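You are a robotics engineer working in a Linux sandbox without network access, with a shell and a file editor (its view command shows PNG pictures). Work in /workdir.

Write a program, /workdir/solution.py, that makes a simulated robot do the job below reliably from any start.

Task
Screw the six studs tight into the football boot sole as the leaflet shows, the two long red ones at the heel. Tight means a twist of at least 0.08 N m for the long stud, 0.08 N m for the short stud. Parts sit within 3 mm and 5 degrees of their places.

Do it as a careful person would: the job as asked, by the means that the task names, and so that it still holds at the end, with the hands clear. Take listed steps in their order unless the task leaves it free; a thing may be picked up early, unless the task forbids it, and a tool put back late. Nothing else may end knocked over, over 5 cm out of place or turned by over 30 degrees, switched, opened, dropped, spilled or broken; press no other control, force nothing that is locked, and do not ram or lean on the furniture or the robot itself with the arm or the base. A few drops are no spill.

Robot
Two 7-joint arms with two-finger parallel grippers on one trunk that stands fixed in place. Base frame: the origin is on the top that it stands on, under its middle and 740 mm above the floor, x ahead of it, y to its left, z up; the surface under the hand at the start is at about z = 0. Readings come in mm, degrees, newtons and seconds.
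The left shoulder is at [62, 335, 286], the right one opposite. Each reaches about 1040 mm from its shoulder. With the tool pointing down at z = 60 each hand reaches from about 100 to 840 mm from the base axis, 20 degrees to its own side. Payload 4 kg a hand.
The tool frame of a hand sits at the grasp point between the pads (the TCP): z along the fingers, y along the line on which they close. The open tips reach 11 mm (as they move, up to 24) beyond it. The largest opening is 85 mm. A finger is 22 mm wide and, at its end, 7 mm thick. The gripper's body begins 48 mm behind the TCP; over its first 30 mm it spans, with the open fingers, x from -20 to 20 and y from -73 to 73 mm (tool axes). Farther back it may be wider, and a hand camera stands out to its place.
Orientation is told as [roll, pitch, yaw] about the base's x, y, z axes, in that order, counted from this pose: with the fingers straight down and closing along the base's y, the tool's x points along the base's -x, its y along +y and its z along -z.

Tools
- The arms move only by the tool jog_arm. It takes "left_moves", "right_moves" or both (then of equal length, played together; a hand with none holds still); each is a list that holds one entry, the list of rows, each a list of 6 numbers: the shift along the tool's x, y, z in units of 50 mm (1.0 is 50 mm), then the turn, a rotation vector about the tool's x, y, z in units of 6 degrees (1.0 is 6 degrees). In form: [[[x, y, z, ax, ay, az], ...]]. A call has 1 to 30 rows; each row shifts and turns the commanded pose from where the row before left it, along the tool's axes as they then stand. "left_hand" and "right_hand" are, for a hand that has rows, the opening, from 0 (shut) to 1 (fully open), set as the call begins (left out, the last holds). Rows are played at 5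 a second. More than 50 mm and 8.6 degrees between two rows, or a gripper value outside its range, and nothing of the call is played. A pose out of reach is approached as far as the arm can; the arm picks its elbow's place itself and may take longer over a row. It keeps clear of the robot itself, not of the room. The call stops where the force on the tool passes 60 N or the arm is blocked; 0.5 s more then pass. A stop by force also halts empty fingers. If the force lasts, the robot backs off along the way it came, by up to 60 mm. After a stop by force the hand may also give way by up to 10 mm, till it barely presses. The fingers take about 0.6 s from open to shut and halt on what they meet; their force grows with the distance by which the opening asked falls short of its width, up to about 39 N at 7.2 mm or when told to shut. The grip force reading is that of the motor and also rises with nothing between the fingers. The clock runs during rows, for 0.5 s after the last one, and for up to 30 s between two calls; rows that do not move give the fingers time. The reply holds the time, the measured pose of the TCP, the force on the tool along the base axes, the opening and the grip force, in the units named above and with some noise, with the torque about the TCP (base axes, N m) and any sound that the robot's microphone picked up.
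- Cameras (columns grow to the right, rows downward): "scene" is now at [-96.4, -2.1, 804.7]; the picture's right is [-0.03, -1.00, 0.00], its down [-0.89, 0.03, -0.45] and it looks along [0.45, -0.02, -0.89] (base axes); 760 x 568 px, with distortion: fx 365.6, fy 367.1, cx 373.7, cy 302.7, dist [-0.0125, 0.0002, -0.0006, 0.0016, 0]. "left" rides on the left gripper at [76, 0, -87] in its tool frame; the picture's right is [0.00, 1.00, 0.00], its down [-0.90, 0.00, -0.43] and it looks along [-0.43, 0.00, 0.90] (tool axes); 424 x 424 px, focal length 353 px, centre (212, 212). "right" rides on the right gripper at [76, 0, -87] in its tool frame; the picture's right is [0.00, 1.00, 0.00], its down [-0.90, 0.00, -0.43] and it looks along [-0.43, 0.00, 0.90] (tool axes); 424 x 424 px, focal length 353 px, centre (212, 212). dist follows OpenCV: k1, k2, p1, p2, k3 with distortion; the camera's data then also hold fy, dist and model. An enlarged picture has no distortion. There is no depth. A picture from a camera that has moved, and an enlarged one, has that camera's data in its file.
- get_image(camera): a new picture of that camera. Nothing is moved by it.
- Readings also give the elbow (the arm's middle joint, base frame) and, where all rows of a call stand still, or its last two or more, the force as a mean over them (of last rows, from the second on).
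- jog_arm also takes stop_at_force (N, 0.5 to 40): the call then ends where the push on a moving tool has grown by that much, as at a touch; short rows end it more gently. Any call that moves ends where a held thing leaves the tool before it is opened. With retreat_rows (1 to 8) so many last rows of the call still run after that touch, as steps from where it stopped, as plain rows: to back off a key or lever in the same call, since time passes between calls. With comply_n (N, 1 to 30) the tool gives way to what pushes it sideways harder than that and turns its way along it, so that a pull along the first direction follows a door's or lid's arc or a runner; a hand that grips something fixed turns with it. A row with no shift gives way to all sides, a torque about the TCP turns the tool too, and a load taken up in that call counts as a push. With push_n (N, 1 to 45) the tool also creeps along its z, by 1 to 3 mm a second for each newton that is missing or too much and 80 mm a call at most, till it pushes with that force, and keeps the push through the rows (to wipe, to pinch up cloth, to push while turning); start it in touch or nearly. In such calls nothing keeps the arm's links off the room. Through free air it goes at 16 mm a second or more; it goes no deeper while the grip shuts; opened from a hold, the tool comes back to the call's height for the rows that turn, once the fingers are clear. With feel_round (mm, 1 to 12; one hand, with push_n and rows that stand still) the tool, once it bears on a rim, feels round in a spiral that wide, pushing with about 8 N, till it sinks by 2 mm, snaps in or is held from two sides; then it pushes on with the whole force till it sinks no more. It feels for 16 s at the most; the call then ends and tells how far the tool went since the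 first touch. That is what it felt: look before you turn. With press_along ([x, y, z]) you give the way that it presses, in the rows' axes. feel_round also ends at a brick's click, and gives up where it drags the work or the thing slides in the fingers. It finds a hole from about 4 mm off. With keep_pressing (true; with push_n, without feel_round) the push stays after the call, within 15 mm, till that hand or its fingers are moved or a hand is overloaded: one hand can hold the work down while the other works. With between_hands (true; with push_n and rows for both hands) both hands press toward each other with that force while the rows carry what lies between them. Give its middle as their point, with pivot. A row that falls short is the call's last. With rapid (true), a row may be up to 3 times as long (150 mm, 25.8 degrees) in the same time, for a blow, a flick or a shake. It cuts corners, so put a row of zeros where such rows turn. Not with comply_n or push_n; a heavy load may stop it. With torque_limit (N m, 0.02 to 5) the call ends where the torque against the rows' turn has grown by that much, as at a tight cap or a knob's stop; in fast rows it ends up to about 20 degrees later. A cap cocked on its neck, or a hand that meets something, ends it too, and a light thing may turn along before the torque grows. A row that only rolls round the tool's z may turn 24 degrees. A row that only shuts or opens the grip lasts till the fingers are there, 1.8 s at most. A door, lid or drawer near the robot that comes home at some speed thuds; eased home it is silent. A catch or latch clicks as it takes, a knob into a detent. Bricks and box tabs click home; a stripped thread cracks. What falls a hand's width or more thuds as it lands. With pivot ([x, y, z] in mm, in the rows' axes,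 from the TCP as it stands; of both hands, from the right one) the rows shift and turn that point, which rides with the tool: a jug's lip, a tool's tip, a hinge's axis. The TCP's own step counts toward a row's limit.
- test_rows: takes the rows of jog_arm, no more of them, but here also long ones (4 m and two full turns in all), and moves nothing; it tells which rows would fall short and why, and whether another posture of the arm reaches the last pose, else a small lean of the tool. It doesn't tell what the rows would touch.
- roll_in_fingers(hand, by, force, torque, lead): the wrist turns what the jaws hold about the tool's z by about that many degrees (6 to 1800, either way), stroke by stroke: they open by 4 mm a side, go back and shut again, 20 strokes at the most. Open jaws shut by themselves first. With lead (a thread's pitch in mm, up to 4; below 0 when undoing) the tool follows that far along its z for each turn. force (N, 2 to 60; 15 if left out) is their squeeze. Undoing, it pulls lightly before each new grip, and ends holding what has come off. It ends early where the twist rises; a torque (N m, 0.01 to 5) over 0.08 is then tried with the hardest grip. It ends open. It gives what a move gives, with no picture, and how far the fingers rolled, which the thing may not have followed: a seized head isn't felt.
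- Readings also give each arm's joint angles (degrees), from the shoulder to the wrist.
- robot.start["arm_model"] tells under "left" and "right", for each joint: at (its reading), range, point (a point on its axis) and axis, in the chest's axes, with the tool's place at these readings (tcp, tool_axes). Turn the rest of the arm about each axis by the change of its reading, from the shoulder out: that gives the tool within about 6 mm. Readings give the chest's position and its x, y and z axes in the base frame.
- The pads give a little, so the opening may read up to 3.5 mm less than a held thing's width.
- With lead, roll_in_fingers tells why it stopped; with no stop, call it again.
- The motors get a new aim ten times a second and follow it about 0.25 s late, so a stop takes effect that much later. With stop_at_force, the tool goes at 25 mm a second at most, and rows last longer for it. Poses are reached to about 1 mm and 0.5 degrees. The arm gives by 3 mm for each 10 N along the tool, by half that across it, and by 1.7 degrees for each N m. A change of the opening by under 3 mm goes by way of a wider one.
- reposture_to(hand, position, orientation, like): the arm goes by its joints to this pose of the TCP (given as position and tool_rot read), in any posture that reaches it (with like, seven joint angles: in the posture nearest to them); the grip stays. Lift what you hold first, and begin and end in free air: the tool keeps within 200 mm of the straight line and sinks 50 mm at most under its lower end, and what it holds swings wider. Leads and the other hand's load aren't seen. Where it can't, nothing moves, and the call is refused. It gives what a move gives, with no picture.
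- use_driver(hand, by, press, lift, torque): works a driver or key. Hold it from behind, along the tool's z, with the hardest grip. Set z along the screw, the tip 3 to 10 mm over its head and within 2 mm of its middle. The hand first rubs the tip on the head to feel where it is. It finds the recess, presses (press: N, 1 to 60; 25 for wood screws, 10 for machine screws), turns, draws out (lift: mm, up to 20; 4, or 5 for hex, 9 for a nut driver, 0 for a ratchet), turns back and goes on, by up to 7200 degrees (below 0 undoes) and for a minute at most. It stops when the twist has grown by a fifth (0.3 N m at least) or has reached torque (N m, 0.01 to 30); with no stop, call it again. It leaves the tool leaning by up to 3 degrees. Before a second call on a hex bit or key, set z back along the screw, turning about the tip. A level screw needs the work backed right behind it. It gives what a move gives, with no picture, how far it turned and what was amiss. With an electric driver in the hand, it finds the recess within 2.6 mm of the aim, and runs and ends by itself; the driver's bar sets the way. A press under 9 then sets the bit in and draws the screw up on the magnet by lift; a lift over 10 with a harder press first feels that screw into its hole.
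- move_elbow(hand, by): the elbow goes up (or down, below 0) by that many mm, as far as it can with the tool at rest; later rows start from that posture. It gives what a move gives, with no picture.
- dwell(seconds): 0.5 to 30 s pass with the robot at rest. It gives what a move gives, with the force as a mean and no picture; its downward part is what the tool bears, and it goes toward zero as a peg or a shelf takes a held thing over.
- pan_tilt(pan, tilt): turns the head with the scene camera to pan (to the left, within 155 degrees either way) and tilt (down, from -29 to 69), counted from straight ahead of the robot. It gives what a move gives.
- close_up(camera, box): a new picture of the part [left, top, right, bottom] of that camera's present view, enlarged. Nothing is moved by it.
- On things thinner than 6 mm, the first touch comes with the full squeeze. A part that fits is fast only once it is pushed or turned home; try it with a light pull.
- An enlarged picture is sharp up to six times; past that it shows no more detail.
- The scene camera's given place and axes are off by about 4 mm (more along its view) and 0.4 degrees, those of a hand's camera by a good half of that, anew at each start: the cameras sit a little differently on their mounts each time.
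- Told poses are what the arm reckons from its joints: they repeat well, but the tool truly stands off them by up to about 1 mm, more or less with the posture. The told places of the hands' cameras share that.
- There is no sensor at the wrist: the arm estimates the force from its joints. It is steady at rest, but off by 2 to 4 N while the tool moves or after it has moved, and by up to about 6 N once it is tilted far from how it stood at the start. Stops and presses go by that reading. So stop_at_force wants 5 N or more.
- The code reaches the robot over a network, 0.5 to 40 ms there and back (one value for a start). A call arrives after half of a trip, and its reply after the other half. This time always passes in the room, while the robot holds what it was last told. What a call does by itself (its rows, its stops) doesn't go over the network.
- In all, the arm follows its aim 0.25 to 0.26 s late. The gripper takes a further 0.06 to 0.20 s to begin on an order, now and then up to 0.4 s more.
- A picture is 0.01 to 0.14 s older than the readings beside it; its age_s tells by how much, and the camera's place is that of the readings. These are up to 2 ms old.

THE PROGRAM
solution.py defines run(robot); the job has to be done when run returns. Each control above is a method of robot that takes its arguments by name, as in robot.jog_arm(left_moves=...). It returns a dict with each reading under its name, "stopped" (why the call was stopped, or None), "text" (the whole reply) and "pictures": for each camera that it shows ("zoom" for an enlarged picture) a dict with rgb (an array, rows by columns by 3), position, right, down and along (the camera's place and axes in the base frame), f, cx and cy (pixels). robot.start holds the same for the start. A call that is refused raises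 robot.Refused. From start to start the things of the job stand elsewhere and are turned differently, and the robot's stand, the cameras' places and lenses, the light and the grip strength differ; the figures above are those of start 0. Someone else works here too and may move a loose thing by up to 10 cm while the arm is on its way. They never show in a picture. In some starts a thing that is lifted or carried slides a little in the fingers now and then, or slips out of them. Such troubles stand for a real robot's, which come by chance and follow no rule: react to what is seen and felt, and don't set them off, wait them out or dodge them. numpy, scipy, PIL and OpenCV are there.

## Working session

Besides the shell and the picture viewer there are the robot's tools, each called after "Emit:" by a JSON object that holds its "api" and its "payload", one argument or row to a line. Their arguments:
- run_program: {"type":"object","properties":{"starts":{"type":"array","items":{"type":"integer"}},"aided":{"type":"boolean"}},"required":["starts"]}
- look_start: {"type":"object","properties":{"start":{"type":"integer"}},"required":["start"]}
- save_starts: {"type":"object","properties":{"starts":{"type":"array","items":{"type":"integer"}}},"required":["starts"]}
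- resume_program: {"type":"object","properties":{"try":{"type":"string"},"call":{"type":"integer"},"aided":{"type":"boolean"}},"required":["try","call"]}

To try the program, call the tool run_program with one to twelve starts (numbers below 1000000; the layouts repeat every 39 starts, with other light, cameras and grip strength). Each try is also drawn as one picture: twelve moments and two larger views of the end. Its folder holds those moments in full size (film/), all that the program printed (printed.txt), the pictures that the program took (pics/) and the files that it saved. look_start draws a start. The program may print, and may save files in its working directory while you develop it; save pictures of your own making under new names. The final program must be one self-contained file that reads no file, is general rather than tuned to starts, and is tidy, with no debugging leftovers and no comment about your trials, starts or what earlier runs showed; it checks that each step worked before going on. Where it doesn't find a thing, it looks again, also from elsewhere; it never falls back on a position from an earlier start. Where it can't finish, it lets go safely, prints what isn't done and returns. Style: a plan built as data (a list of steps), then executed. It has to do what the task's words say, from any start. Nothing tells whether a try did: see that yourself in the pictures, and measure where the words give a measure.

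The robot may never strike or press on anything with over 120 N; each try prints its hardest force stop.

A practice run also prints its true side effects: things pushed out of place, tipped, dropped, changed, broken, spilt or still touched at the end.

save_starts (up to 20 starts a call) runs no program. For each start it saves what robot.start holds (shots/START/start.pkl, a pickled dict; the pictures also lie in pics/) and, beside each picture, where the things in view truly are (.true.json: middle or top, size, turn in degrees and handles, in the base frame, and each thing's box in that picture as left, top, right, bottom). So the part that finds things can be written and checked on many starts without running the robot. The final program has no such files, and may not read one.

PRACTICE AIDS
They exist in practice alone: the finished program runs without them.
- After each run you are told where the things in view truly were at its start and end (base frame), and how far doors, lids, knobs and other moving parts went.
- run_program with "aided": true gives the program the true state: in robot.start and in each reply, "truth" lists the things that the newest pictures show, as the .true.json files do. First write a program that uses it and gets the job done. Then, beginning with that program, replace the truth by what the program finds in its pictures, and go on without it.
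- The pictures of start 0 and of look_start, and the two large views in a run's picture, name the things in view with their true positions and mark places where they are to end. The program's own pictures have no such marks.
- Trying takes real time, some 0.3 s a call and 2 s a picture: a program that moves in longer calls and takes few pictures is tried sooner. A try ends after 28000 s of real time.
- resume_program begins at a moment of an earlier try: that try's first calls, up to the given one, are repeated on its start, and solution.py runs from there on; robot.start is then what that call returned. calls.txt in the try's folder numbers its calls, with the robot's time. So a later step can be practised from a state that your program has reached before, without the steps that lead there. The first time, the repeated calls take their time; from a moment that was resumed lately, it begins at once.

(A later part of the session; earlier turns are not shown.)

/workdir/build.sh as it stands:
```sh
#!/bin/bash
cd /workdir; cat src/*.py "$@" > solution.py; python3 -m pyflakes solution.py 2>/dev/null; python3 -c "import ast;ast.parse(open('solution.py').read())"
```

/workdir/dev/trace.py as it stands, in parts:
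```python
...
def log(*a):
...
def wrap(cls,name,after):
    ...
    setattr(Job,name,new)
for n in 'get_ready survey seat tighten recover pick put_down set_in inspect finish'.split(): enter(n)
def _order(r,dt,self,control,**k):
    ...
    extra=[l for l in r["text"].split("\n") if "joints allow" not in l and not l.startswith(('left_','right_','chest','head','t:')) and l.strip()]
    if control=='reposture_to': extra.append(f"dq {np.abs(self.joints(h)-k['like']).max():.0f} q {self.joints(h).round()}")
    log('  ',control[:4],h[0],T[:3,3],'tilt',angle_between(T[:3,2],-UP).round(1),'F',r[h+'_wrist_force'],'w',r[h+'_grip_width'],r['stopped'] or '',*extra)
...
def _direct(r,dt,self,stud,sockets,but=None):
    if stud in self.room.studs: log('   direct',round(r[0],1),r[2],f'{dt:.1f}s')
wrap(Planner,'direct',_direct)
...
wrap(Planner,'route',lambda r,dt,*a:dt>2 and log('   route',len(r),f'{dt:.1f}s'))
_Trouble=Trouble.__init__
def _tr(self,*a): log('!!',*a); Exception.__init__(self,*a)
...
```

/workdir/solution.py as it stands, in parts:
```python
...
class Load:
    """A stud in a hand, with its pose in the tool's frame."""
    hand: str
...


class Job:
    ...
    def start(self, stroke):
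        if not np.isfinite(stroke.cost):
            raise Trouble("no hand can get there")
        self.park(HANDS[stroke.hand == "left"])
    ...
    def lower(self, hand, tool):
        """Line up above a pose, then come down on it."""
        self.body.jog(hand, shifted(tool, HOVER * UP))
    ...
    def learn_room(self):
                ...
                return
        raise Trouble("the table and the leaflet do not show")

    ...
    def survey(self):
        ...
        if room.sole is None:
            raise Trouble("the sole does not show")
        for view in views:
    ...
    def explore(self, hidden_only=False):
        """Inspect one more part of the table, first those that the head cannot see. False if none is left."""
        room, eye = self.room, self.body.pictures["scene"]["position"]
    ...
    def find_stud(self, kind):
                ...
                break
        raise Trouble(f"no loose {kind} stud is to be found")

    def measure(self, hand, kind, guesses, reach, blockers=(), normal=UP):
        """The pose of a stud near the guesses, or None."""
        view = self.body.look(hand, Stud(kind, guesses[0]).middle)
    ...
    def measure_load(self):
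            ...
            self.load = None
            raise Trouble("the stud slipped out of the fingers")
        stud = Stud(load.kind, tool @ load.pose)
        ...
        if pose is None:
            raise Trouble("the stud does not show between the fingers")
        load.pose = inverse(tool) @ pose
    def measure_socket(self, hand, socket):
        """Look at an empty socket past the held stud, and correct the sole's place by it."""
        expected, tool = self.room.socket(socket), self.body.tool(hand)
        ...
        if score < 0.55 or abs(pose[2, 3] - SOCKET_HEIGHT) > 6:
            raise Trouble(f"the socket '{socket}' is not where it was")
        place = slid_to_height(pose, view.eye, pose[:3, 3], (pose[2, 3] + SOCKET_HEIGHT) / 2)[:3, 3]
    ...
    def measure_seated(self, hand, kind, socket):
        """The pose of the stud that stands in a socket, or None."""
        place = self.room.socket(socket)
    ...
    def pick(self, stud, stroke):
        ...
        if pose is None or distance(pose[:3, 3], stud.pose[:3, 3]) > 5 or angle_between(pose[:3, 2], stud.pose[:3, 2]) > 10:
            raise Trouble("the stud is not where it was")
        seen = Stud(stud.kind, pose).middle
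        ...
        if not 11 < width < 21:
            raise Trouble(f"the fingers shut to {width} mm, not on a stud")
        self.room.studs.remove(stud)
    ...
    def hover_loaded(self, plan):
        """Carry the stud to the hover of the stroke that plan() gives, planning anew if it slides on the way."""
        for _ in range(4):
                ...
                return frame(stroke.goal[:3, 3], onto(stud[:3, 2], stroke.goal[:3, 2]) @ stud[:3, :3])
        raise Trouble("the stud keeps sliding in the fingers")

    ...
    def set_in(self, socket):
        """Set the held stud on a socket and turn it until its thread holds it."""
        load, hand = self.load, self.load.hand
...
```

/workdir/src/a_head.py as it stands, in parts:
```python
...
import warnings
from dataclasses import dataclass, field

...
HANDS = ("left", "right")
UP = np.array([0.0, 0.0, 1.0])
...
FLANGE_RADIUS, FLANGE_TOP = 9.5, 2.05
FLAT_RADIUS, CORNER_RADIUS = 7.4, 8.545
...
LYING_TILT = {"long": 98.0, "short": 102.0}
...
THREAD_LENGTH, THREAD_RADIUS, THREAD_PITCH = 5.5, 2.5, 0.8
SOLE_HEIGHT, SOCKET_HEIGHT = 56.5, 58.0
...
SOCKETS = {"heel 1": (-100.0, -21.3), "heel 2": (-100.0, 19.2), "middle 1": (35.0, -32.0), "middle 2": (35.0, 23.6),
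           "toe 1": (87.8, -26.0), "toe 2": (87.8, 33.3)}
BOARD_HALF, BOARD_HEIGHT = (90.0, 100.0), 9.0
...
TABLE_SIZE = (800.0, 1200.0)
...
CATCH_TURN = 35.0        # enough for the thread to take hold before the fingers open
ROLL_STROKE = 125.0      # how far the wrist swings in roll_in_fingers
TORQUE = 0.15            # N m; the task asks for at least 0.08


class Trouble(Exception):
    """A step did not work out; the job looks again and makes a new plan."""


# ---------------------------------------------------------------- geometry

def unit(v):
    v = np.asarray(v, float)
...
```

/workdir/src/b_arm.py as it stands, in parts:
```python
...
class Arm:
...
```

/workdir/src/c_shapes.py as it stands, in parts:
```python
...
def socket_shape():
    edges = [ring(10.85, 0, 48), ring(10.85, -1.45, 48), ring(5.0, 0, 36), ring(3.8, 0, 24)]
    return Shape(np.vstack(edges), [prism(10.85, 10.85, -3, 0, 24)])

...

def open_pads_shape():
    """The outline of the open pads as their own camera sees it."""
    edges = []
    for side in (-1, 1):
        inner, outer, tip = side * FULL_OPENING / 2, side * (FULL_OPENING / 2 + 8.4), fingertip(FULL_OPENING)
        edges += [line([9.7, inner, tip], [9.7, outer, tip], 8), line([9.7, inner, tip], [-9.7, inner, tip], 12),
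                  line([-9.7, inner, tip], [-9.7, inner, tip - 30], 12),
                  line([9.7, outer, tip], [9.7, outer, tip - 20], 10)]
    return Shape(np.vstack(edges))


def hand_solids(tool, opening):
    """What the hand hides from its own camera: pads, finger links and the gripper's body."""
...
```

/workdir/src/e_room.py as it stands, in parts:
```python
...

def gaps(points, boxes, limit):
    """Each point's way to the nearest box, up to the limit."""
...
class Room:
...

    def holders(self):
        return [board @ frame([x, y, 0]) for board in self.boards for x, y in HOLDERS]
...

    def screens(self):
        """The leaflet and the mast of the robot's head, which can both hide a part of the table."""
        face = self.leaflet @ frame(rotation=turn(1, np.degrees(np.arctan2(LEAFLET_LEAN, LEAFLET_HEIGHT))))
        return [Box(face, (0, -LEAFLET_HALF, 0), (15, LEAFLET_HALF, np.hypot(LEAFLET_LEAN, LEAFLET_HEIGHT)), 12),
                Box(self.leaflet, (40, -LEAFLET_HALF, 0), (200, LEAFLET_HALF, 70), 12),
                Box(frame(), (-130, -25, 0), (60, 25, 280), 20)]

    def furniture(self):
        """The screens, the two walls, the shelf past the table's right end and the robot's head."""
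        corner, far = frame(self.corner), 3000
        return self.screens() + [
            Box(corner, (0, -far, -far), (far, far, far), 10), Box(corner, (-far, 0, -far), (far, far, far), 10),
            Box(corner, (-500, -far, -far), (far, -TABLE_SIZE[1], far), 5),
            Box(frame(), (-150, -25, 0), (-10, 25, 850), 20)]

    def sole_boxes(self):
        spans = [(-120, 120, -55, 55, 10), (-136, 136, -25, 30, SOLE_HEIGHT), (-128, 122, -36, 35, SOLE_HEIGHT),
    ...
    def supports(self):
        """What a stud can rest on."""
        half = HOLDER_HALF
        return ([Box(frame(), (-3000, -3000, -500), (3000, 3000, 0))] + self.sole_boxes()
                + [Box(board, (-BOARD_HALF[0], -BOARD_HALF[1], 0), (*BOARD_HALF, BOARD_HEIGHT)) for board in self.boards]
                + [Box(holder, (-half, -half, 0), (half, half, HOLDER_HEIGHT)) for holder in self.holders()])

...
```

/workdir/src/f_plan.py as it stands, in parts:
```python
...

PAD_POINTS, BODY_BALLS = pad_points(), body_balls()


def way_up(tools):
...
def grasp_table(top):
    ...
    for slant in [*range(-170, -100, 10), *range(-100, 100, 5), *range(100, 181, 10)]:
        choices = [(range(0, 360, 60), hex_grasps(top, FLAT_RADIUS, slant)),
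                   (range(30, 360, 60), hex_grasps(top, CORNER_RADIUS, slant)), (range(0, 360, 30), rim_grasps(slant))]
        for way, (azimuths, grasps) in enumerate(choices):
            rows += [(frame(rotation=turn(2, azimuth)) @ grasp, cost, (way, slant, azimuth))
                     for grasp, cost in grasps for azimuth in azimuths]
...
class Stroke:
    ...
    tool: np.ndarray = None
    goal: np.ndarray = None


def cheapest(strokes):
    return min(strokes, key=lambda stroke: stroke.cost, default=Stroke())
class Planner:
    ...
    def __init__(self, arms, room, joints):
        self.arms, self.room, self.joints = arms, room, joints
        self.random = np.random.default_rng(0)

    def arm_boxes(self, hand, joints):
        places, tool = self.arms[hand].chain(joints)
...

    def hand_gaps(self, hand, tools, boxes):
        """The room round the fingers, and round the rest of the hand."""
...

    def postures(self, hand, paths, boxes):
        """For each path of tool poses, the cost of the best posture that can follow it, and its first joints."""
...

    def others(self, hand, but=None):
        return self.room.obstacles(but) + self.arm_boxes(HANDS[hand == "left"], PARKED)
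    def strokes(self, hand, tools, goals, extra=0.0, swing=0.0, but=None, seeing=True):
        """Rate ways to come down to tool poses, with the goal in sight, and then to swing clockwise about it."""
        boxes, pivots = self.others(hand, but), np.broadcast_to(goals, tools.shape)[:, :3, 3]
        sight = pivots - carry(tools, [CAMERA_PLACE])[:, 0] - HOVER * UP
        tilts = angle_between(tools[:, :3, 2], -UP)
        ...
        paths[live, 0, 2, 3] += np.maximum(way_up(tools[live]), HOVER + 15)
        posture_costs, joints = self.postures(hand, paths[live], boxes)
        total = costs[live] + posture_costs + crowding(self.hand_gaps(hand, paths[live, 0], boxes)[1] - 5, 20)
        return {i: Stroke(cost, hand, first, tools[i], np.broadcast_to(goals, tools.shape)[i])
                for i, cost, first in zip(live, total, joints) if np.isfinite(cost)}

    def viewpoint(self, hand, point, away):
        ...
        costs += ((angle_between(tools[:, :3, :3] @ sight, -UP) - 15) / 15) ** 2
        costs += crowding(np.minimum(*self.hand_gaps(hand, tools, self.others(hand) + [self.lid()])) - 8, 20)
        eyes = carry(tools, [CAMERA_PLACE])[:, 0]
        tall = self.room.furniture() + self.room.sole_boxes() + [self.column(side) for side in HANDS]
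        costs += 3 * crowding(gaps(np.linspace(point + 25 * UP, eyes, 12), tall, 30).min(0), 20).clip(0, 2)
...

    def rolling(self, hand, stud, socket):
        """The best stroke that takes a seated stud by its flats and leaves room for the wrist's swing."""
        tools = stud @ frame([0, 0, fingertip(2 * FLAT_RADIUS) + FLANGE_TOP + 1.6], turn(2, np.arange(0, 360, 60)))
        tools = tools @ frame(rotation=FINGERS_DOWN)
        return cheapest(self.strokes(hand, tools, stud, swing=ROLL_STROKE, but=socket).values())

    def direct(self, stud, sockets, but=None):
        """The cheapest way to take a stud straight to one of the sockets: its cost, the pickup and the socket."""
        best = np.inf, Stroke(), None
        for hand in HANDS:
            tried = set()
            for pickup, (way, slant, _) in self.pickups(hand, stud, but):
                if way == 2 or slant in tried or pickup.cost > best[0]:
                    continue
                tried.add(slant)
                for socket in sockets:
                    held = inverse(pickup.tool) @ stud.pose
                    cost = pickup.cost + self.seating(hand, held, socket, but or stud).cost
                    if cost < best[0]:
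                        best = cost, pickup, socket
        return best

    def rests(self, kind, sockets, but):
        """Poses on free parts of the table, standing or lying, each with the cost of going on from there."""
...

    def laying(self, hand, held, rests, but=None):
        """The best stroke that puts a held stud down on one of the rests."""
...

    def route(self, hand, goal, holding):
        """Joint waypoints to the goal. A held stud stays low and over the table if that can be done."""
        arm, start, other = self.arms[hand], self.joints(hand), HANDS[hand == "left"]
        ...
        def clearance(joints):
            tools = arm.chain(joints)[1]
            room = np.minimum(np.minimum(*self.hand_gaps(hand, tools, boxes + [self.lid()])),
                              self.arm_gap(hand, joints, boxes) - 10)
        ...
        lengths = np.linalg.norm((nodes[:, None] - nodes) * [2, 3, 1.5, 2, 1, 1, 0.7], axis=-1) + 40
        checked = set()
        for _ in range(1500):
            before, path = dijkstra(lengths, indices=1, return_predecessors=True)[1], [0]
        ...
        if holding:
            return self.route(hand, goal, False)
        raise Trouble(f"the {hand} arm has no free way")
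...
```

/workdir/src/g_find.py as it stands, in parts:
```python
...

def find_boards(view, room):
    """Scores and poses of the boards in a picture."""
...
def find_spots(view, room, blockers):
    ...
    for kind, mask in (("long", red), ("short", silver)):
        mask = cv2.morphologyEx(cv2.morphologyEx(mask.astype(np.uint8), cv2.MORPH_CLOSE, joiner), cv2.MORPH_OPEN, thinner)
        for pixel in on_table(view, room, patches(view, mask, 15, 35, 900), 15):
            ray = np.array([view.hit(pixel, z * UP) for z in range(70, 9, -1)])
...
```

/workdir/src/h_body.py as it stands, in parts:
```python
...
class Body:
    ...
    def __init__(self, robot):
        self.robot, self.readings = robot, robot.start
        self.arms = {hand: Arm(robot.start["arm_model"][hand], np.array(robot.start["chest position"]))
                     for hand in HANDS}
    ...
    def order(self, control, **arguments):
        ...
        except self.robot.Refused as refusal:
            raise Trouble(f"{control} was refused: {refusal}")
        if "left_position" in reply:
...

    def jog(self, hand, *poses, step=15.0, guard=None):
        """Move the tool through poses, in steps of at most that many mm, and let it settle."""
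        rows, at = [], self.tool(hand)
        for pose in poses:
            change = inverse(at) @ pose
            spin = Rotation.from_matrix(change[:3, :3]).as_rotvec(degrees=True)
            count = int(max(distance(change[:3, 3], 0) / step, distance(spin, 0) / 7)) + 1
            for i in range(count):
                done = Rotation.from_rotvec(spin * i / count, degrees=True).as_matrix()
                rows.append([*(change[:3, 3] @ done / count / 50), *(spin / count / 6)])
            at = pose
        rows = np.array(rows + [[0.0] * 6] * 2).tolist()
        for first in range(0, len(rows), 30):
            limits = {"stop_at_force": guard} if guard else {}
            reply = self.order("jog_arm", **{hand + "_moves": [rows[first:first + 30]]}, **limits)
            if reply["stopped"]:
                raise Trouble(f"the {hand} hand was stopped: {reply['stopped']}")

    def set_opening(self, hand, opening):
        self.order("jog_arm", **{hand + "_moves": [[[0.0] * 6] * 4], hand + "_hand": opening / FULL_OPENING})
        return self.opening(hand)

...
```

```bash
cd /workdir && python3 - <<'E'
def sub(p,old,new,count=1):
    s=open(p).read(); assert old in s,(p,old); open(p,'w').write(s.replace(old,new,count))
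def between(p,a,b,new):
    s=open(p).read(); i=s.index(a); j=s.index(b,i) if b else len(s); open(p,'w').write(s[:i]+new+s[j:])

p='src/a_head.py'
between(p,'ROLL_STROKE','TORQUE','''FULL_TURN = 2160.0       # from there the stud turns about this far until its flange bears
ELBOW_SHARE = 0.3        # the elbow swings along by this share of the hand's turn
''')
sub(p,'''    """A step did not work out; the job looks again and makes a new plan."""
''','''    """A step did not work out; the job looks again and makes a new plan."""


class Refusal(Trouble):
    """The robot would not carry out an order."""
''')

p='src/c_shapes.py'
between(p,'def open_pads_shape','def hand_solids','''def open_pads_shape():
    """The outline of the open pads as their own camera sees it."""
    edges, near, far, tip = [], 8.6, -10.8, fingertip(FULL_OPENING)
    for inner, outer in np.outer((-1, 1), (FULL_OPENING / 2, FULL_OPENING / 2 + 8.4)):
        edges += [line([near, inner, tip], [near, outer, tip], 8), line([near, inner, tip], [far, inner, tip], 12),
                  line([far, inner, tip], [far, inner, tip - 30], 12),
                  line([near, outer, tip], [near, outer, tip - 20], 10)]
    return Shape(np.vstack(edges))


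''')
sub(p,'''ring(10.85, 0, 48), ring(10.85, -1.45, 48), ring(5.0, 0, 36), ring(3.8, 0, 24)]
    return Shape(np.vstack(edges), [prism(10.85, 10.85, -3, 0, 24)])''','''ring(10.78, 0, 48), ring(10.78, -1.45, 48), ring(4.97, 0, 36), ring(3.78, 0, 24)]
    return Shape(np.vstack(edges), [prism(10.78, 10.78, -3, 0, 24)])''')

p='src/e_room.py'
between(p,'    def screens','    def sole_boxes','''    def screens(self):
        """The leaflet with its stand, and the foot of the robot's mast; each hides a part of the table."""
        face = self.leaflet @ frame(rotation=turn(1, np.degrees(np.arctan2(LEAFLET_LEAN, LEAFLET_HEIGHT))))
        return [Box(face, (0, -LEAFLET_HALF, 0), (15, LEAFLET_HALF, np.hypot(LEAFLET_LEAN, LEAFLET_HEIGHT)), 12),
                Box(self.leaflet, (40, -LEAFLET_HALF, 0), (200, LEAFLET_HALF, 70), 12),
                rod(0 * UP, 45 * UP, 56), Box(frame(), (-115, -25, 75), (70, 25, 100), 10)]

    def furniture(self):
        """The screens, the two walls, the shelf past the table's right end, and the mast with the robot's head."""
        corner, far = frame(self.corner), 3000
        return self.screens() + [
            Box(corner, (0, -far, -far), (far, far, far), 10), Box(corner, (-far, 0, -far), (far, far, far), 10),
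            Box(corner, (-500, -far, -far), (far, -TABLE_SIZE[1], far), 5),
            rod(100 * UP, np.array([-125, 0, 800]), 32), Box(frame(), (-150, -50, 740), (-70, 50, 850), 20)]

''')
sub(p,'''        half = HOLDER_HALF
        return ([Box(frame(), (-3000, -3000, -500), (3000, 3000, 0))] + self.sole_boxes()
                + [Box(board, (-BOARD_HALF[0], -BOARD_HALF[1], 0), (*BOARD_HALF, BOARD_HEIGHT)) for board in self.boards]
                + [Box(holder, (-half, -half, 0), (half, half, HOLDER_HEIGHT)) for holder in self.holders()])''','''        (length, width), half = BOARD_HALF, HOLDER_HALF
        return ([slab(0)] + self.sole_boxes()
                + [Box(board, (-length, -width, 0), (length, width, BOARD_HEIGHT)) for board in self.boards]
                + [Box(holder, (-half, -half, 0), (half, half, HOLDER_HEIGHT)) for holder in self.holders()])''')
sub(p,'''def gaps(points''','''def slab(top):
    """Everything below a height."""
    return Box(frame(), (-3000, -3000, -500), (3000, 3000, top))


def gaps(points''')
sub(p,'''    def holders(self):''','''    def sockets(self, pair, filled):
        return [name for name in SOCKETS if name.startswith(pair) and (name in self.seated) == filled]

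    def holders(self):''')

p='src/f_plan.py'
sub(p,'''    goal: np.ndarray = None
''','''    goal: np.ndarray = None
    swing: float = 0.0
''')
sub(p,'''        self.random = np.random.default_rng(0)
''','''        self.random = np.random.default_rng(0)
        self.failed = []
''')
between(p,'    def postures','    def others','''    def reluctance(self, hand, tools):
        """The cost of reaching far, of changing arms, and of trying again what has failed."""
        costs = distance(tools[:, :2, 3], self.arms[hand].foot[:2]) / 600 + 0.15 * is_parked(self.joints(hand))
        for stroke in self.failed:
            alike = np.sum(tools[:, :3, :3] * stroke.tool[:3, :3], (1, 2)) > 2.8
            costs += 1.5 * (stroke.hand == hand) * (alike & (distance(tools[:, :3, 3], stroke.tool[:3, 3]) < 40))
        return costs

    def postures(self, hand, paths, boxes, angles=0.0):
        """For each path of tool poses, the cost of the best posture that can follow it, and its first joints.

        The angles tell how far the tool has swung clockwise at each pose.
        """
        arm = self.arms[hand]
        sway = -ELBOW_SHARE * arm.signs[2] * np.asarray(angles)
        joints = np.stack([arm.solve(paths, third + sway, bend) for third in range(-90, 91, 15) for bend in (1, -1)], 1)
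        slack = arm.slack(joints)
        slack[..., 3] = np.minimum(slack[..., 3], joints[..., 3] - 15) * 2
        with np.errstate(invalid="ignore"):
            workable = (slack > 8).all((2, 3)) & (np.abs(np.diff(joints, axis=2)) < 70).all((2, 3))
        chosen = joints[workable]
        costs = np.full(workable.shape, np.inf)
        costs[workable] = (crowding(slack[workable].min(1) - 8, 25).sum(1) + np.abs(chosen[..., 2]).max(1) / 200
                           + 3 * crowding(np.abs(chosen[..., 5]).min(1) - 8, 25)
                           + 2 * crowding(self.arm_gap(hand, chosen, boxes).min(1) - 15, 70)
                           + np.abs(chosen[:, 0] - self.joints(hand)).max(1) / 600)
        return costs.min(1) + self.reluctance(hand, paths[:, -1]), joints[np.arange(len(paths)), costs.argmin(1), 0]

''')
sub(p,'self.reluctance(hand, paths[:, -1])','self.reluctance(hand, paths[:, min(1, paths.shape[1] - 1)])')
sub(p,'''self.postures(hand, paths[live], boxes)
''','''self.postures(hand, paths[live], boxes, [0, *angles])
''')
sub(p,'''np.broadcast_to(goals, tools.shape)[i])
''','''goals[i], swing)
''')
sub(p,'''        boxes, pivots = self.others(hand, but), np.broadcast_to(goals, tools.shape)[:, :3, 3]
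''','''        goals = np.broadcast_to(goals, tools.shape)
        boxes, pivots = self.others(hand, but), goals[:, :3, 3]
''')
sub(p,'self.others(hand) + [self.lid()]','self.others(hand) + [slab(TRAVEL_HEIGHT)]')
sub(p,'boxes + [self.lid()]','boxes + [slab(TRAVEL_HEIGHT)]')
between(p,'    def lid','    def route','')
sub(p,'''def cheapest(strokes):''','''def is_parked(joints):
    return np.abs(joints - PARKED).max() < 8


def cheapest(strokes):''')
between(p,'    def rolling','    def rests','''    def rolling(self, hand, stud, socket):
        """The best stroke that takes a seated stud by its flats, with as wide a swing as there is room for."""
        height = fingertip(2 * FLAT_RADIUS) + FLANGE_TOP + 1.6
        tools = stud @ frame(height * UP, turn(2, np.arange(0, 360, 60)) @ FINGERS_DOWN)
        return cheapest(stroke for swing, cost in ((180, 0.0), (120, 0.6), (60, 2.0))
                        for stroke in self.strokes(hand, tools, stud, cost, swing, socket).values())

    def direct(self, stud, sockets, but=None):
        """The cheapest way to take a stud straight to one of the sockets: its cost and the pickup."""
        best = np.inf, Stroke()
        for hand in HANDS:
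            tried = set()
            for pickup, (way, slant, _) in self.pickups(hand, stud, but):
                if way != RIM and slant not in tried and pickup.cost < best[0]:
                    tried.add(slant)
                    held = inverse(pickup.tool) @ stud.pose
                    cost = pickup.cost + min(self.seating(hand, held, name, but or stud).cost for name in sockets)
                    best = min(best, (cost, pickup), key=lambda option: option[0])
        return best

''')
sub(p,'''        choices = [(range(0, 360, 60), hex_grasps(top, FLAT_RADIUS, slant)),
                   (range(30, 360, 60), hex_grasps(top, CORNER_RADIUS, slant)), (range(0, 360, 30), rim_grasps(slant))]
        for way, (azimuths, grasps) in enumerate(choices):
''','''        choices = [(FLATS, range(0, 360, 60), hex_grasps(top, FLAT_RADIUS, slant)),
                   (CORNERS, range(30, 360, 60), hex_grasps(top, CORNER_RADIUS, slant)),
                   (RIM, range(0, 360, 30), rim_grasps(slant))]
        for way, azimuths, grasps in choices:
''')
sub(p,'''PAD_POINTS, BODY_BALLS = pad_points(), body_balls()
''','''PAD_POINTS, BODY_BALLS = pad_points(), body_balls()
FLATS, CORNERS, RIM = range(3)
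''')
sub(p,'''    def route(self, hand, goal, holding):
        """Joint waypoints to the goal. A held stud stays low and over the table if that can be done."""''','''    def route(self, hand, goal, holding, roundabout):
        """Joint waypoints to the goal. A held stud stays low and over the table if that can be done."""''')
sub(p,'''        checked = set()
''','''        lengths *= self.random.uniform(1, 1 + roundabout, lengths.shape)
        lengths[0, 1] = lengths[1, 0] = 0 if roundabout else lengths[0, 1]
        checked = set()
''')
sub(p,'self.route(hand, goal, False)','self.route(hand, goal, False, roundabout)')

p='src/h_body.py'
sub(p,'raise Trouble(f"{control} was refused','raise Refusal(f"{control} was refused')
between(p,'    def jog','    def set_opening','''    def jog(self, hand, *poses, step=15.0, guard=None):
        """Move the tool through poses, in steps of at most that many mm, and let it settle."""
        rows, at = [], self.tool(hand)
        for pose in poses:
            change = inverse(at) @ pose
            spin = Rotation.from_matrix(change[:3, :3]).as_rotvec(degrees=True)
            count = int(max(distance(change[:3, 3], 0) / step, distance(spin, 0) / 8)) + 1
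            for i in range(count):
                done = Rotation.from_rotvec(spin * i / count, degrees=True).as_matrix()
                rows.append([*(change[:3, 3] @ done / count / 50), *(spin / count / 6)])
            at = pose
        rows = np.array(rows + [[0.0] * 6] * 2).tolist()
        limits = {"stop_at_force": guard} if guard else {}
        for first in range(0, len(rows), 30):
            reply = self.order("jog_arm", **{hand + "_moves": [rows[first:first + 30]]}, **limits)
            if reply["stopped"]:
                raise Trouble(f"the {hand} hand was stopped: {reply['stopped']}")
        if distance(self.tool(hand)[:3, 3], at[:3, 3]) > 5 or np.sum(self.tool(hand)[:3, :3] * at[:3, :3]) < 2.995:
            raise Trouble(f"the {hand} hand fell short")

''')
E
cat > src/i_job.py <<'E'
# ---------------------------------------------------------------- the job

@dataclass
class Load:
    """A stud in a hand, with its pose in the tool's frame."""
    hand: str
    kind: str
    pose: np.ndarray


class Job:
    def __init__(self, robot):
        self.body, self.room = Body(robot), Room()
        self.planner = Planner(self.body.arms, self.room, self.body.joints)
        self.load, self.stroke = None, None
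        self.calibrated, self.tight, self.explored = set(), set(), []

    # Moving about.

    def holds(self, hand):
        return self.load is not None and self.load.hand == hand

    def free_hands(self):
        return [self.load.hand] if self.load else HANDS

    def check_grip(self):
        if self.load and self.body.opening(self.load.hand) < 3:
            self.load = None
            raise Trouble("the stud slipped out of the fingers")

    def rise(self, hand, way):
        if way > 4:
            self.body.jog(hand, shifted(self.body.tool(hand), way * UP))

    def travel(self, hand, joints):
        """Go up to the travel height and on to a posture, by another way if the arm refuses one."""
        self.rise(hand, way_up(self.body.tool(hand)))
        for roundabout in range(5):
            try:
                for leg in self.planner.route(hand, joints, self.holds(hand), roundabout):
                    self.body.swing_to(hand, leg)
                    self.check_grip()
                return
            except Refusal:
                continue
        raise Trouble(f"the {hand} arm refuses every way")

    def park(self, hand):
        if not is_parked(self.body.joints(hand)):
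            self.travel(hand, PARKED)

    def start(self, stroke):
        if not np.isfinite(stroke.cost):
            raise Trouble("no hand can get there")
        self.stroke = stroke
        self.park(HANDS[stroke.hand == "left"])
        self.travel(stroke.hand, stroke.joints)

    def hover(self, stroke):
        self.start(stroke)
        self.body.jog(stroke.hand, shifted(stroke.tool, HOVER * UP), guard=12)

    def lower(self, hand, tool):
        """Line up above a pose, then come down on it."""
        above = shifted(tool, UP * (self.body.tool(hand) - tool)[2, 3])
        self.body.jog(hand, above, shifted(tool, 8 * UP), guard=12)
        self.body.jog(hand, tool, step=4, guard=12)

    # Looking.

    def learn_room(self):
        for tilt in (66, 60, 69):
            self.body.turn_head(0, tilt)
            view = self.body.look_from_head()
            table_score, table = find_table(view)
            leaflet_score, leaflet = find_leaflet(view, table[:3, 3])
            if min(table_score, leaflet_score) > 0.3:
                self.room.corner, self.room.leaflet = table[:3, 3], leaflet
                return
        raise Trouble("the table and the leaflet do not show")

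    def calibrate(self, hand):
        """Calibrate a hand's camera; if the pads do not stand out, try against other backgrounds."""
        if self.body.opening(hand) < FULL_OPENING - 2:
            self.body.set_opening(hand, FULL_OPENING)
        for roll in (0, 60, -60, None):
            if self.body.calibrate(hand):
                self.calibrated.add(hand)
                return
            if roll is not None:
                self.travel(hand, PARKED + roll * np.eye(7)[6])
                self.body.order("dwell", seconds=0.5)
        raise Trouble(f"the {hand} camera does not show the fingers")

    def arm_solids(self):
        return [box.solid() for hand in HANDS for box in self.planner.arm_boxes(hand, self.body.joints(hand))]

    def support_solids(self):
        return [box.solid() for box in self.room.supports()[1:]]

    def survey(self):
        """Look over the whole table from the head, and with a hand's camera for what is then still missing."""
        room, blockers = self.room, self.arm_solids()
        self.learn_room()
        views = [self.body.look_from_head(np.array([260, room.corner[1] - across, 0])) for across in (280, 600, 920)]
        score, sole = max((find_sole(view, room) for view in views), key=lambda fit: fit[0])
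        room.sole = sole if score > 0.4 else None
        room.boards = [board for board in room.boards if hidden(board[None, :3, 3], views[0].eye, blockers)[0]]
        room.studs = [stud for stud in room.studs if hidden(stud.middle[None], views[0].eye, blockers)[0]]
        self.explored = []
        for view in views:
            self.note_boards(view)
        while (room.sole is None or len(room.boards) < 2) and self.explore(everywhere=room.sole is None):
            pass
        if room.sole is None:
            raise Trouble("the sole does not show")
        for view in views:
            self.note_spots(view, blockers)
        while self.studs_missing() and self.explore(everywhere=False):
            pass

    def studs_missing(self):
        kinds = [stud.kind for stud in self.room.studs + [self.load] if stud] + list(self.room.seated.values())
        return kinds.count("long") < 2 or kinds.count("short") < 4

    def note_boards(self, view):
        for _, pose in find_boards(view, self.room):
            self.room.boards = [old for old in self.room.boards if distance(old[:3, 3], pose[:3, 3]) > 150] + [pose]

    def note_spots(self, view, blockers):
        for spot in find_spots(view, self.room, blockers):
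            if all(distance(spot.middle, stud.middle) > (16 if stud.measured else 24) for stud in self.room.studs):
                self.room.studs.append(spot)

    def explore(self, everywhere):
        """Inspect one more part of the table, first those that the head cannot see. False if none is left."""
        room, eye = self.room, self.body.pictures["scene"]["position"]
        blockers = [box.solid() for box in room.screens()[2:] + room.sole_boxes()] + self.arm_solids()
        places = flat_poses(np.arange(-30, room.corner[0] - 40, 50), room.corner[1] - np.arange(50, 1170, 50))[:, :3, 3]
        places = places[gaps(places + 30 * UP, room.screens() + self.planner.columns(), 20) > 15]
        worth = np.where(hidden(places + 10 * UP, eye, blockers) & (places[:, 0] > 50), 1.0, 0.05 * everywhere)
        for seen in self.explored:
            worth *= distance(places, seen) > 120
        if not worth.any():
            return False
        place = places[np.argmax((distance(places[:, None], places) < 110) @ worth * (worth > 0))]
        self.explored.append(place)
        stroke = cheapest(self.planner.viewpoint(hand, place, 340) for hand in self.free_hands())
        if np.isfinite(stroke.cost):
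            self.inspect(stroke)
        return True

    def inspect(self, stroke):
        """Look down from a viewpoint with a hand's camera, and note what shows there."""
        room = self.room
        self.start(stroke)
        self.body.order("dwell", seconds=0.5)
        view = self.body.look(stroke.hand)
        self.note_boards(view)
        score, sole = find_sole(view, room)
        if score > 0.45:
            room.sole = sole
        blockers = self.body.finger_solids(stroke.hand) + [box.solid() for box in self.planner.columns()]
        screens = blockers + [box.solid() for box in room.sole_boxes()]
        room.studs = [stud for stud in room.studs
                      if not view.shows(stud.middle, 25) or hidden(stud.middle[None], view.eye, screens)[0]]
        self.note_spots(view, blockers)

    def examine(self, spot):
        """Go to a spot and measure the studs round it. Returns those of its kind, nearest first."""
        room = self.room
        stroke = cheapest(self.planner.viewpoint(hand, spot.middle, 250) for hand in HANDS)
        room.studs.remove(spot)
        self.inspect(stroke)
        if all(distance(spot.middle, other.middle) > 22 for other in room.studs):
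            room.studs.append(spot)
        found, blockers = [], self.body.finger_solids(stroke.hand) + self.support_solids()
        for near in [other for other in room.studs if distance(other.middle, spot.middle) < 55]:
            room.studs.remove(near)
            score, stud = measure_loose(self.body.look(stroke.hand, near.middle, 26), room, near, blockers)
            if score > 0.42 and all(distance(stud.middle, other.middle) > 10 for other in room.studs):
                socket = room.socket_under(stud.pose)
                if socket:
                    room.seated[socket] = stud.kind
                else:
                    room.studs.append(stud)
                    found.append(stud)
        if not found:
            self.planner.failed.append(stroke)
        return sorted((stud for stud in found if stud.kind == spot.kind), key=lambda s: distance(s.middle, spot.middle))

    def find_stud(self, kind):
        """A loose stud of that kind, freshly measured; None if one turns out to stand in a socket."""
        surveyed, seated = False, len(self.room.seated)
        for _ in range(60):
            spots = [stud for stud in self.room.studs if stud.kind == kind]
            if spots:
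                found = self.examine(spots[0])
                if len(self.room.seated) > seated:
                    return None
                if found:
                    return found[0]
            elif not surveyed:
                self.take_stock()
                surveyed = True
            elif not self.explore(everywhere=True):
                break
        raise Trouble(f"no loose {kind} stud is to be found")

    def measure(self, hand, kind, guesses, reach, blockers=(), normal=UP):
        """The pose of a stud near the guesses, or None."""
        view = self.body.look(hand, Stud(kind, guesses[0]).middle)
        score, pose = view.locate(STUD_SHAPES[kind], guesses, reach, (3, 3, 3, 10, 10, 10),
                                  self.body.finger_solids(hand) + list(blockers), normal)
        return pose if score > 0.42 else None

    def measure_load(self):
        """See how the stud now sits between the fingers. True if it has not slid since the last look."""
        self.check_grip()
        load, tool = self.load, self.body.tool(self.load.hand)
        stud, sight = Stud(load.kind, tool @ load.pose), self.body.hand_camera(load.hand).axes[2]
        for slants, reach in (((0, -15, 15, -30, 30), 6), (range(0, 360, 15), 14)):
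            turns = Rotation.from_rotvec(np.outer(slants, tool[:3, 1]), degrees=True).as_matrix()
            guesses = [swung(stud.pose, stud.middle, slant) @ frame(rotation=turn(2, spin))
                       for slant in turns for spin in range(0, 60, 15)]
            pose = self.measure(load.hand, load.kind, guesses, reach, normal=sight)
            if pose is not None:
                load.pose = inverse(tool) @ pose
                return distance(pose[:3, 3], stud.pose[:3, 3]) < 2 and angle_between(pose[:3, 2], stud.pose[:3, 2]) < 4
        raise Trouble("the stud does not show between the fingers")

    def measure_socket(self, hand, socket):
        """Look at an empty socket past the held stud, and correct the sole's place by it."""
        expected, tool = self.room.socket(socket), self.body.tool(hand)
        blockers = [placed(tool @ self.load.pose, solid) for solid in STUD_SHAPES[self.load.kind].solids]
        blockers += self.body.finger_solids(hand)
        view = self.body.look(hand, expected, 28)
        score, pose = view.locate(SOCKET_SHAPE, [frame(expected)], 16, (3, 3, 3, 0.01, 0.01, 0.01), blockers)
        if score < 0.55 or abs(pose[2, 3] - SOCKET_HEIGHT) > 6:
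            raise Trouble(f"the socket '{socket}' is not where it was")
        place = slid_to_height(pose, view.eye, pose[:3, 3], (pose[2, 3] + SOCKET_HEIGHT) / 2)[:3, 3]
        self.room.sole = shifted(self.room.sole, (place - expected) * [1, 1, 0])
        if not is_socket(self.body.look(hand), self.room, socket, blockers):
            raise Trouble(f"another socket lies where '{socket}' was")
        return place

    def measure_seated(self, hand, socket):
        """The pose of the stud that stands in a socket, or None."""
        place = self.room.socket(socket)
        pose = self.measure(hand, self.room.seated[socket], frame(place + 2.5 * UP, turn(2, np.arange(0, 60, 10))), 12)
        if pose is None or angle_between(pose[:3, 2], UP) > 8 or not -4 < pose[2, 3] - place[2] < 8:
            return None
        self.room.sole = shifted(self.room.sole, (pose[:3, 3] - place) * [1, 1, 0])
        return frame(pose[:3, 3], onto(pose[:3, 2], UP) @ pose[:3, :3])

    # Handling.

    def pick(self, stud, stroke):
        hand = stroke.hand
        self.hover(stroke)
        pose = self.measure(hand, stud.kind, [stud.pose], 6, self.support_solids())
        if pose is None or angle_between(pose[:3, 2], stud.pose[:3, 2]) > 10:
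            raise Trouble("the stud is not where it was")
        seen = Stud(stud.kind, pose).middle
        pose = slid_to_height(pose, self.body.hand_camera(hand).eye, seen, (seen[2] + stud.middle[2]) / 2)
        self.lower(hand, shifted(stroke.tool, Stud(stud.kind, pose).middle - stud.middle))
        width = self.body.set_opening(hand, 0)
        if not 11 < width < 21:
            raise Trouble(f"the fingers shut to {width} mm, not on a stud")
        self.room.studs.remove(stud)
        self.load = Load(hand, stud.kind, inverse(self.body.tool(hand)) @ pose)
        self.rise(hand, HOVER + 15)
        self.measure_load()

    def let_go(self, hand):
        self.load = None
        self.body.set_opening(hand, WORK_OPENING)
        self.rise(hand, HOVER)

    def hover_loaded(self, plan):
        """Carry the stud to the hover of the stroke that plan() gives, planning anew if it slides on the way."""
        for _ in range(4):
            stroke = plan()
            self.hover(stroke)
            if self.measure_load():
                return stroke.goal
        raise Trouble("the stud keeps sliding in the fingers")

    def tool_for(self, goal):
        """The tool's pose that brings the held stud to the goal's place and axis with the least turn."""
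        stud = self.body.tool(self.load.hand) @ self.load.pose
        return frame(goal[:3, 3], onto(stud[:3, 2], goal[:3, 2]) @ stud[:3, :3]) @ inverse(self.load.pose)

    def put_down(self, rests):
        load = self.load
        goal = self.hover_loaded(lambda: self.planner.laying(load.hand, load.pose, rests))
        self.lower(load.hand, self.tool_for(goal))
        self.room.studs.insert(0, Stud(load.kind, goal))
        self.let_go(load.hand)

    def set_in(self, socket):
        """Set the held stud on a socket and turn it until its thread holds it."""
        load, hand = self.load, self.load.hand
        self.hover_loaded(lambda: self.planner.seating(hand, load.pose, socket))
        goal = frame(self.measure_socket(hand, socket) + (THREAD_LENGTH - 0.7) * UP)
        self.lower(hand, shifted(self.tool_for(goal), 4 * UP))
        if not self.measure_load():
            raise Trouble("the stud slid in the fingers")
        tool = self.tool_for(goal)
        self.body.jog(hand, shifted(tool, 2 * UP), shifted(tool, -UP), step=2, guard=20)
        self.room.seated[socket] = load.kind
        turning = [swung(shifted(tool, -UP), goal[:3, 3], turn(2, -angle)) for angle in np.linspace(0, CATCH_TURN, 7)]
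        try:
            self.body.jog(hand, *turning, shifted(turning[-1], 0.7 * UP), step=2, guard=25)
        finally:
            self.let_go(hand)
        if self.measure_seated(hand, socket) is None:
            raise Trouble(f"the stud does not show in the socket '{socket}'")

    def roll(self, stroke):
        """Turn a seated stud, stroke by stroke, until the torque is reached and the stud gives no more."""
        hand, pivot = stroke.hand, stroke.goal[:3, 3]
        angle, total = 0.0, 0.0
        for _ in range(int(FULL_TURN / stroke.swing) + 8):
            reply = self.body.order("roll_in_fingers", hand=hand, by=stroke.swing - angle, torque=TORQUE,
                                    lead=THREAD_PITCH)
            if reply["stopped"] and "twist" not in reply["stopped"]:
                raise Trouble(f"the {hand} hand was stopped: {reply['stopped']}")
            if reply["stopped"] and reply["fingers rolled"] < 10:
                return
            total += reply["fingers rolled"]
            reached = (heading(stroke.tool[:3, 0]) - heading(self.body.tool(hand)[:3, 0]) + 90) % 360 - 90
            angle = (reached + 10) % 60 - 10
            sunk = min(total / 360 * THREAD_PITCH, max(pivot[2] - SOCKET_HEIGHT, 0) + 0.5)
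            self.body.jog(hand, *[swung(shifted(stroke.tool, -sunk * UP), pivot, turn(2, -back))
                                  for back in ((reached + angle) / 2, angle)])
            if np.abs(self.body.joints(hand) - stroke.joints)[[0, 2]].max() > 35:
                raise Trouble(f"the {hand} elbow has wandered")
        raise Trouble("the stud turns without coming tight")

    def take_stock(self):
        """Bring the arms out of the head's view, keeping hold of a held stud, and survey the table."""
        if self.load and self.body.opening(self.load.hand) < 3:
            self.load = None
        for hand in HANDS:
            if not self.holds(hand):
                self.body.set_opening(hand, WORK_OPENING)
                self.park(hand)
        if self.load:
            places = self.body.arms[self.load.hand].foot * [0, 1, 0] + np.outer((250, 320, 390), [1, 0, 0])
            self.start(cheapest(self.planner.viewpoint(self.load.hand, place, 270) for place in places))
        self.survey()

    def recover(self):
        if self.stroke:
            self.planner.failed.append(self.stroke)
            self.stroke = None
        if len(self.calibrated) == len(HANDS):
            self.take_stock()

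    # The steps of the plan, and how to tell that they are done.

    def prepare(self):
        self.learn_room()
        for hand in HANDS:
            self.calibrate(hand)
        self.take_stock()

    def is_prepared(self):
        return self.room.sole is not None

    def seat(self, kind, pair, _):
        """Bring a stud into an empty socket of the pair, or at least to where it can be grasped better."""
        planner, sockets = self.planner, self.room.sockets(pair, filled=False)
        if self.load is None:
            stud = self.find_stud(kind)
            if stud is None:
                return
            ways = [planner.direct(stud, sockets)]
            if ways[0][0] > 2 * AWKWARD:
                ways.append(planner.relayed(stud, planner.rests(kind, sockets, stud)))
            self.pick(stud, min(ways, key=lambda way: way[0])[1])
        hand, held = self.load.hand, self.load.pose
        cost, socket = min((planner.seating(hand, held, name).cost, name) for name in sockets)
        if cost > AWKWARD:
            rests = planner.rests(kind, sockets, None)
            if planner.laying(hand, held, rests).cost < cost:
                return self.put_down(rests)
        self.set_in(socket)

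    def is_seated(self, _, pair, count):
        return len(self.room.sockets(pair, filled=True)) >= count

    def tighten(self, _, pair, __):
        """Screw a seated stud of the pair down until it is tight."""
        socket = next(name for name in self.room.sockets(pair, filled=True) if name not in self.tight)
        for _ in range(2):
            expected = frame(self.room.socket(socket) + (THREAD_LENGTH - 1) * UP)
            stroke = cheapest(self.planner.rolling(hand, expected, socket) for hand in HANDS)
            self.hover(stroke)
            stud = self.measure_seated(stroke.hand, socket)
            if stud is not None:
                break
            self.recover()
        else:
            del self.room.seated[socket]
            raise Trouble(f"no stud stands in the socket '{socket}'")
        stroke = self.planner.rolling(stroke.hand, stud, socket)
        self.hover(stroke)
        self.lower(stroke.hand, stroke.tool)
        self.roll(stroke)
        self.let_go(stroke.hand)
        stud = self.measure_seated(stroke.hand, socket)
        if stud is None or stud[2, 3] > SOCKET_HEIGHT + 2.5:
            raise Trouble(f"the stud in the socket '{socket}' is not down on its flange")
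        self.tight.add(socket)

    def is_tight(self, _, pair, count):
        return sum(name in self.tight for name in self.room.sockets(pair, filled=True)) >= count

    def clear_hands(self):
        """Put down what is still held, and park both arms."""
        if self.load:
            self.put_down([(pose, 0.0) for pose in self.planner.rest_poses(self.load.kind, None)])
        for hand in HANDS:
            self.body.set_opening(hand, WORK_OPENING)
            self.park(hand)

    def are_hands_clear(self):
        return self.load is None and all(is_parked(self.body.joints(hand)) for hand in HANDS)


# ---------------------------------------------------------------- the plan

@dataclass(eq=False)
class Step:
    text: str
    action: callable
    is_done: callable
    arguments: tuple = ()


def stud_steps(kind, pair, count):
    name = f"{('first', 'second')[count - 1]} {pair} stud"
    return [Step(f"set in the {name}", Job.seat, Job.is_seated, (kind, pair, count)),
            Step(f"tighten the {name}", Job.tighten, Job.is_tight, (kind, pair, count))]


PLAN = [
    Step("find the sole and the studs", Job.prepare, Job.is_prepared),
    *stud_steps("long", "heel", 1), *stud_steps("long", "heel", 2),
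    *stud_steps("short", "middle", 1), *stud_steps("short", "middle", 2),
    *stud_steps("short", "toe", 1), *stud_steps("short", "toe", 2),
    Step("clear the hands", Job.clear_hands, Job.are_hands_clear),
]


def execute(job, plan):
    """Work at the first step that is not done, until all are done or one has used up its tries."""
    tries, troubled = Counter(), False
    while step := next((step for step in plan if not step.is_done(job, *step.arguments)), None):
        tries[step] += 1
        if tries[step] > TRIES:
            return
        try:
            if troubled:
                job.recover()
            troubled = False
            step.action(job, *step.arguments)
        except Trouble as trouble:
            print(f"While trying to {step.text}: {trouble}.")
            troubled = True


def run(robot):
    job = Job(robot)
    execute(job, PLAN)
    if job.room.corner is not None:
        execute(job, PLAN[-1:])
    undone = [step.text for step in PLAN if not step.is_done(job, *step.arguments)]
    print("Not done: " + "; ".join(undone) + "." if undone else "All six studs are tight.")
E
python3 - <<'E'
def sub(p,old,new,count=1):
    s=open(p).read(); assert old in s,(p,old); open(p,'w').write(s.replace(old,new,count))
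def between(p,a,b,new):
    s=open(p).read(); i=s.index(a); j=s.index(b,i) if b else len(s); open(p,'w').write(s[:i]+new+s[j:])
p='src/a_head.py'
sub(p,'from dataclasses','from collections import Counter\nfrom dataclasses')
sub(p,'''the task asks for at least 0.08
''','''the task asks for at least 0.08
AWKWARD = 5.5            # a stroke that costs more is weighed against laying the stud down and grasping it anew
TRIES = 12               # for each step of the plan
''')
p='src/e_room.py'
sub(p,'''    def holders(self):''','''    def socket_under(self, stud):
        """The empty socket in which a stud of that pose stands, if any."""
        upright = angle_between(stud[:3, 2], UP) < 8
        return next((name for name in self.sockets("", filled=False)
                     if upright and distance(stud[:3, 3], self.socket(name)) < 11), None)

    def holders(self):''')
p='src/f_plan.py'
sub(p,'''    def hand_gaps(''','''    def columns(self):
        return [self.column(hand) for hand in HANDS]

    def hand_gaps(''')
sub(p,'[self.column(side) for side in HANDS]','self.columns()')
between(p,'    def rests','    def laying','''    def rest_poses(self, kind, but):
        """Poses for a stud, standing or lying, at three free places on the table."""
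        places = flat_poses(np.arange(160, 600, 40), np.arange(-520, 560, 40))[:, :3, 3]
        things = [box for box in self.room.obstacles(but) if box.pose[2, 3] >= 0] + self.columns()
        merits = np.minimum(gaps(places + 10 * UP, things, 130), self.room.inside_table(places))
        merits = np.where(merits > 45, merits - distance(places, (400, 0, 0)) / 8, -np.inf)
        poses = []
        while len(poses) < 27 and np.isfinite(merits.max()):
            place = places[merits.argmax()]
            merits[distance(places, place) < 170] = -np.inf
            poses.append(frame(place + THREAD_LENGTH * UP))
            poses += [frame(place + 9.6 * UP, turn(2, yaw) @ turn(1, LYING_TILT[kind]) @ turn(2, 90))
                      for yaw in range(0, 360, 45)]
        return poses

    def rests(self, kind, sockets, but):
        """The rest poses, each with the cost of going on from there to one of the sockets."""
        return [(pose, self.direct(Stud(kind, pose, True), sockets, but)[0]) for pose in self.rest_poses(kind, but)]

''')
p='src/g_find.py'
sub(p,'''def find_boards(''','''def is_socket(view, room, socket, blockers):
    """Whether the sole round the place of a socket looks like that socket's part of it, and no other's."""
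    place = room.socket(socket)
    reaches = view.scale(place) * np.array([4, 3, 2, 1.5, 1])
    scores = {name: view.refine(SOLE_SHAPE, shifted(room.sole, place - room.socket(name)), (1, 1, 1, 0.01, 0.01, 2),
                                reaches, blockers)[0] for name in SOCKETS}
    return scores[socket] >= 0.8 * max(scores.values())


def find_boards(''')
sub(p,'''        mask = cv2.morphologyEx(cv2.morphologyEx(mask.astype(np.uint8), cv2.MORPH_CLOSE, joiner), cv2.MORPH_OPEN, thinner)
        for pixel in on_table(view, room, patches(view, mask, 15, 35, 900), 15):''','''        joined = cv2.morphologyEx(mask.astype(np.uint8), cv2.MORPH_CLOSE, joiner)
        lumps = cv2.morphologyEx(joined, cv2.MORPH_OPEN, thinner)
        for pixel in on_table(view, room, patches(view, lumps, 15, 35, 900), 15):''')
p='dev/trace.py'
sub(p,"'get_ready survey seat tighten recover pick put_down set_in inspect finish'","'prepare survey seat tighten recover pick put_down set_in inspect clear_hands'")
sub(p,"log('   direct',round(r[0],1),r[2],","log('   direct',round(r[0],1),")
sub(p,"    if control=='reposture_to': extra","    if control=='roll_in_fingers' or len(k.get(h+'_moves',[[]])[0])>16: extra.append(f'q {self.joints(h).round()}')\n    if control=='reposture_to': extra")
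sub(p,"_Trouble=Trouble.__init__","""def _sw(old):
    def new(self,hand,joints):
        try: return old(self,hand,joints)
        except Refusal: log('   REFUSED',hand,self.joints(hand).round(),joints.round()); raise
    return new
Body.swing_to=_sw(Body.swing_to)
def _iss(r,dt,view,room,socket,blockers):
    place=room.socket(socket); reaches=view.scale(place)*np.array([4,3,2,1.5,1])
    log('   view',view.n,'is_socket',r,socket,np.array([view.refine(SOLE_SHAPE,shifted(room.sole,place-room.socket(n)),(1,1,1,.01,.01,2),reaches,blockers)[0] for n in SOCKETS]))
wrap(None,'is_socket',_iss)
def _st(old):
    def new(self,stroke):
        if stroke.hand: log('   stroke',stroke.hand,round(stroke.cost,1),'swing',stroke.swing)
        return old(self,stroke)
    return new
Job.start=_st(Job.start)
for _s in PLAN: _s.action=getattr(Job,_s.action.__name__)
""")
sub(p,"for _s in PLAN: _s.action=getattr(Job,_s.action.__name__)\n","for _s in PLAN: _s.action=getattr(Job,_s.action.__name__)\n_Trouble=Trouble.__init__")
E
./build.sh dev/trace.py; awk 'length>120{print FILENAME": "FNR}' src/*.py; tail -22 dev/trace.py | head -16
```

```text
src/f_plan.py: 176
        except Refusal: log('   REFUSED',hand,self.joints(hand).round(),joints.round()); raise
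    return new
Body.swing_to=_sw(Body.swing_to)
def _iss(r,dt,view,room,socket,blockers):
    place=room.socket(socket); reaches=view.scale(place)*np.array([4,3,2,1.5,1])
    log('   view',view.n,'is_socket',r,socket,np.array([view.refine(SOLE_SHAPE,shifted(room.sole,place-room.socket(n)),(1,1,1,.01,.01,2),reaches,blockers)[0] for n in SOCKETS]))
wrap(None,'is_socket',_iss)
def _st(old):
    def new(self,stroke):
        if stroke.hand: log('   stroke',stroke.hand,round(stroke.cost,1),'swing',stroke.swing)
        return old(self,stroke)
    return new
Job.start=_st(Job.start)
for _s in PLAN: _s.action=getattr(Job,_s.action.__name__)
_Trouble=Trouble.__init__
def _tr(self,*a): log('!!',*a); Exception.__init__(self,*a)
```

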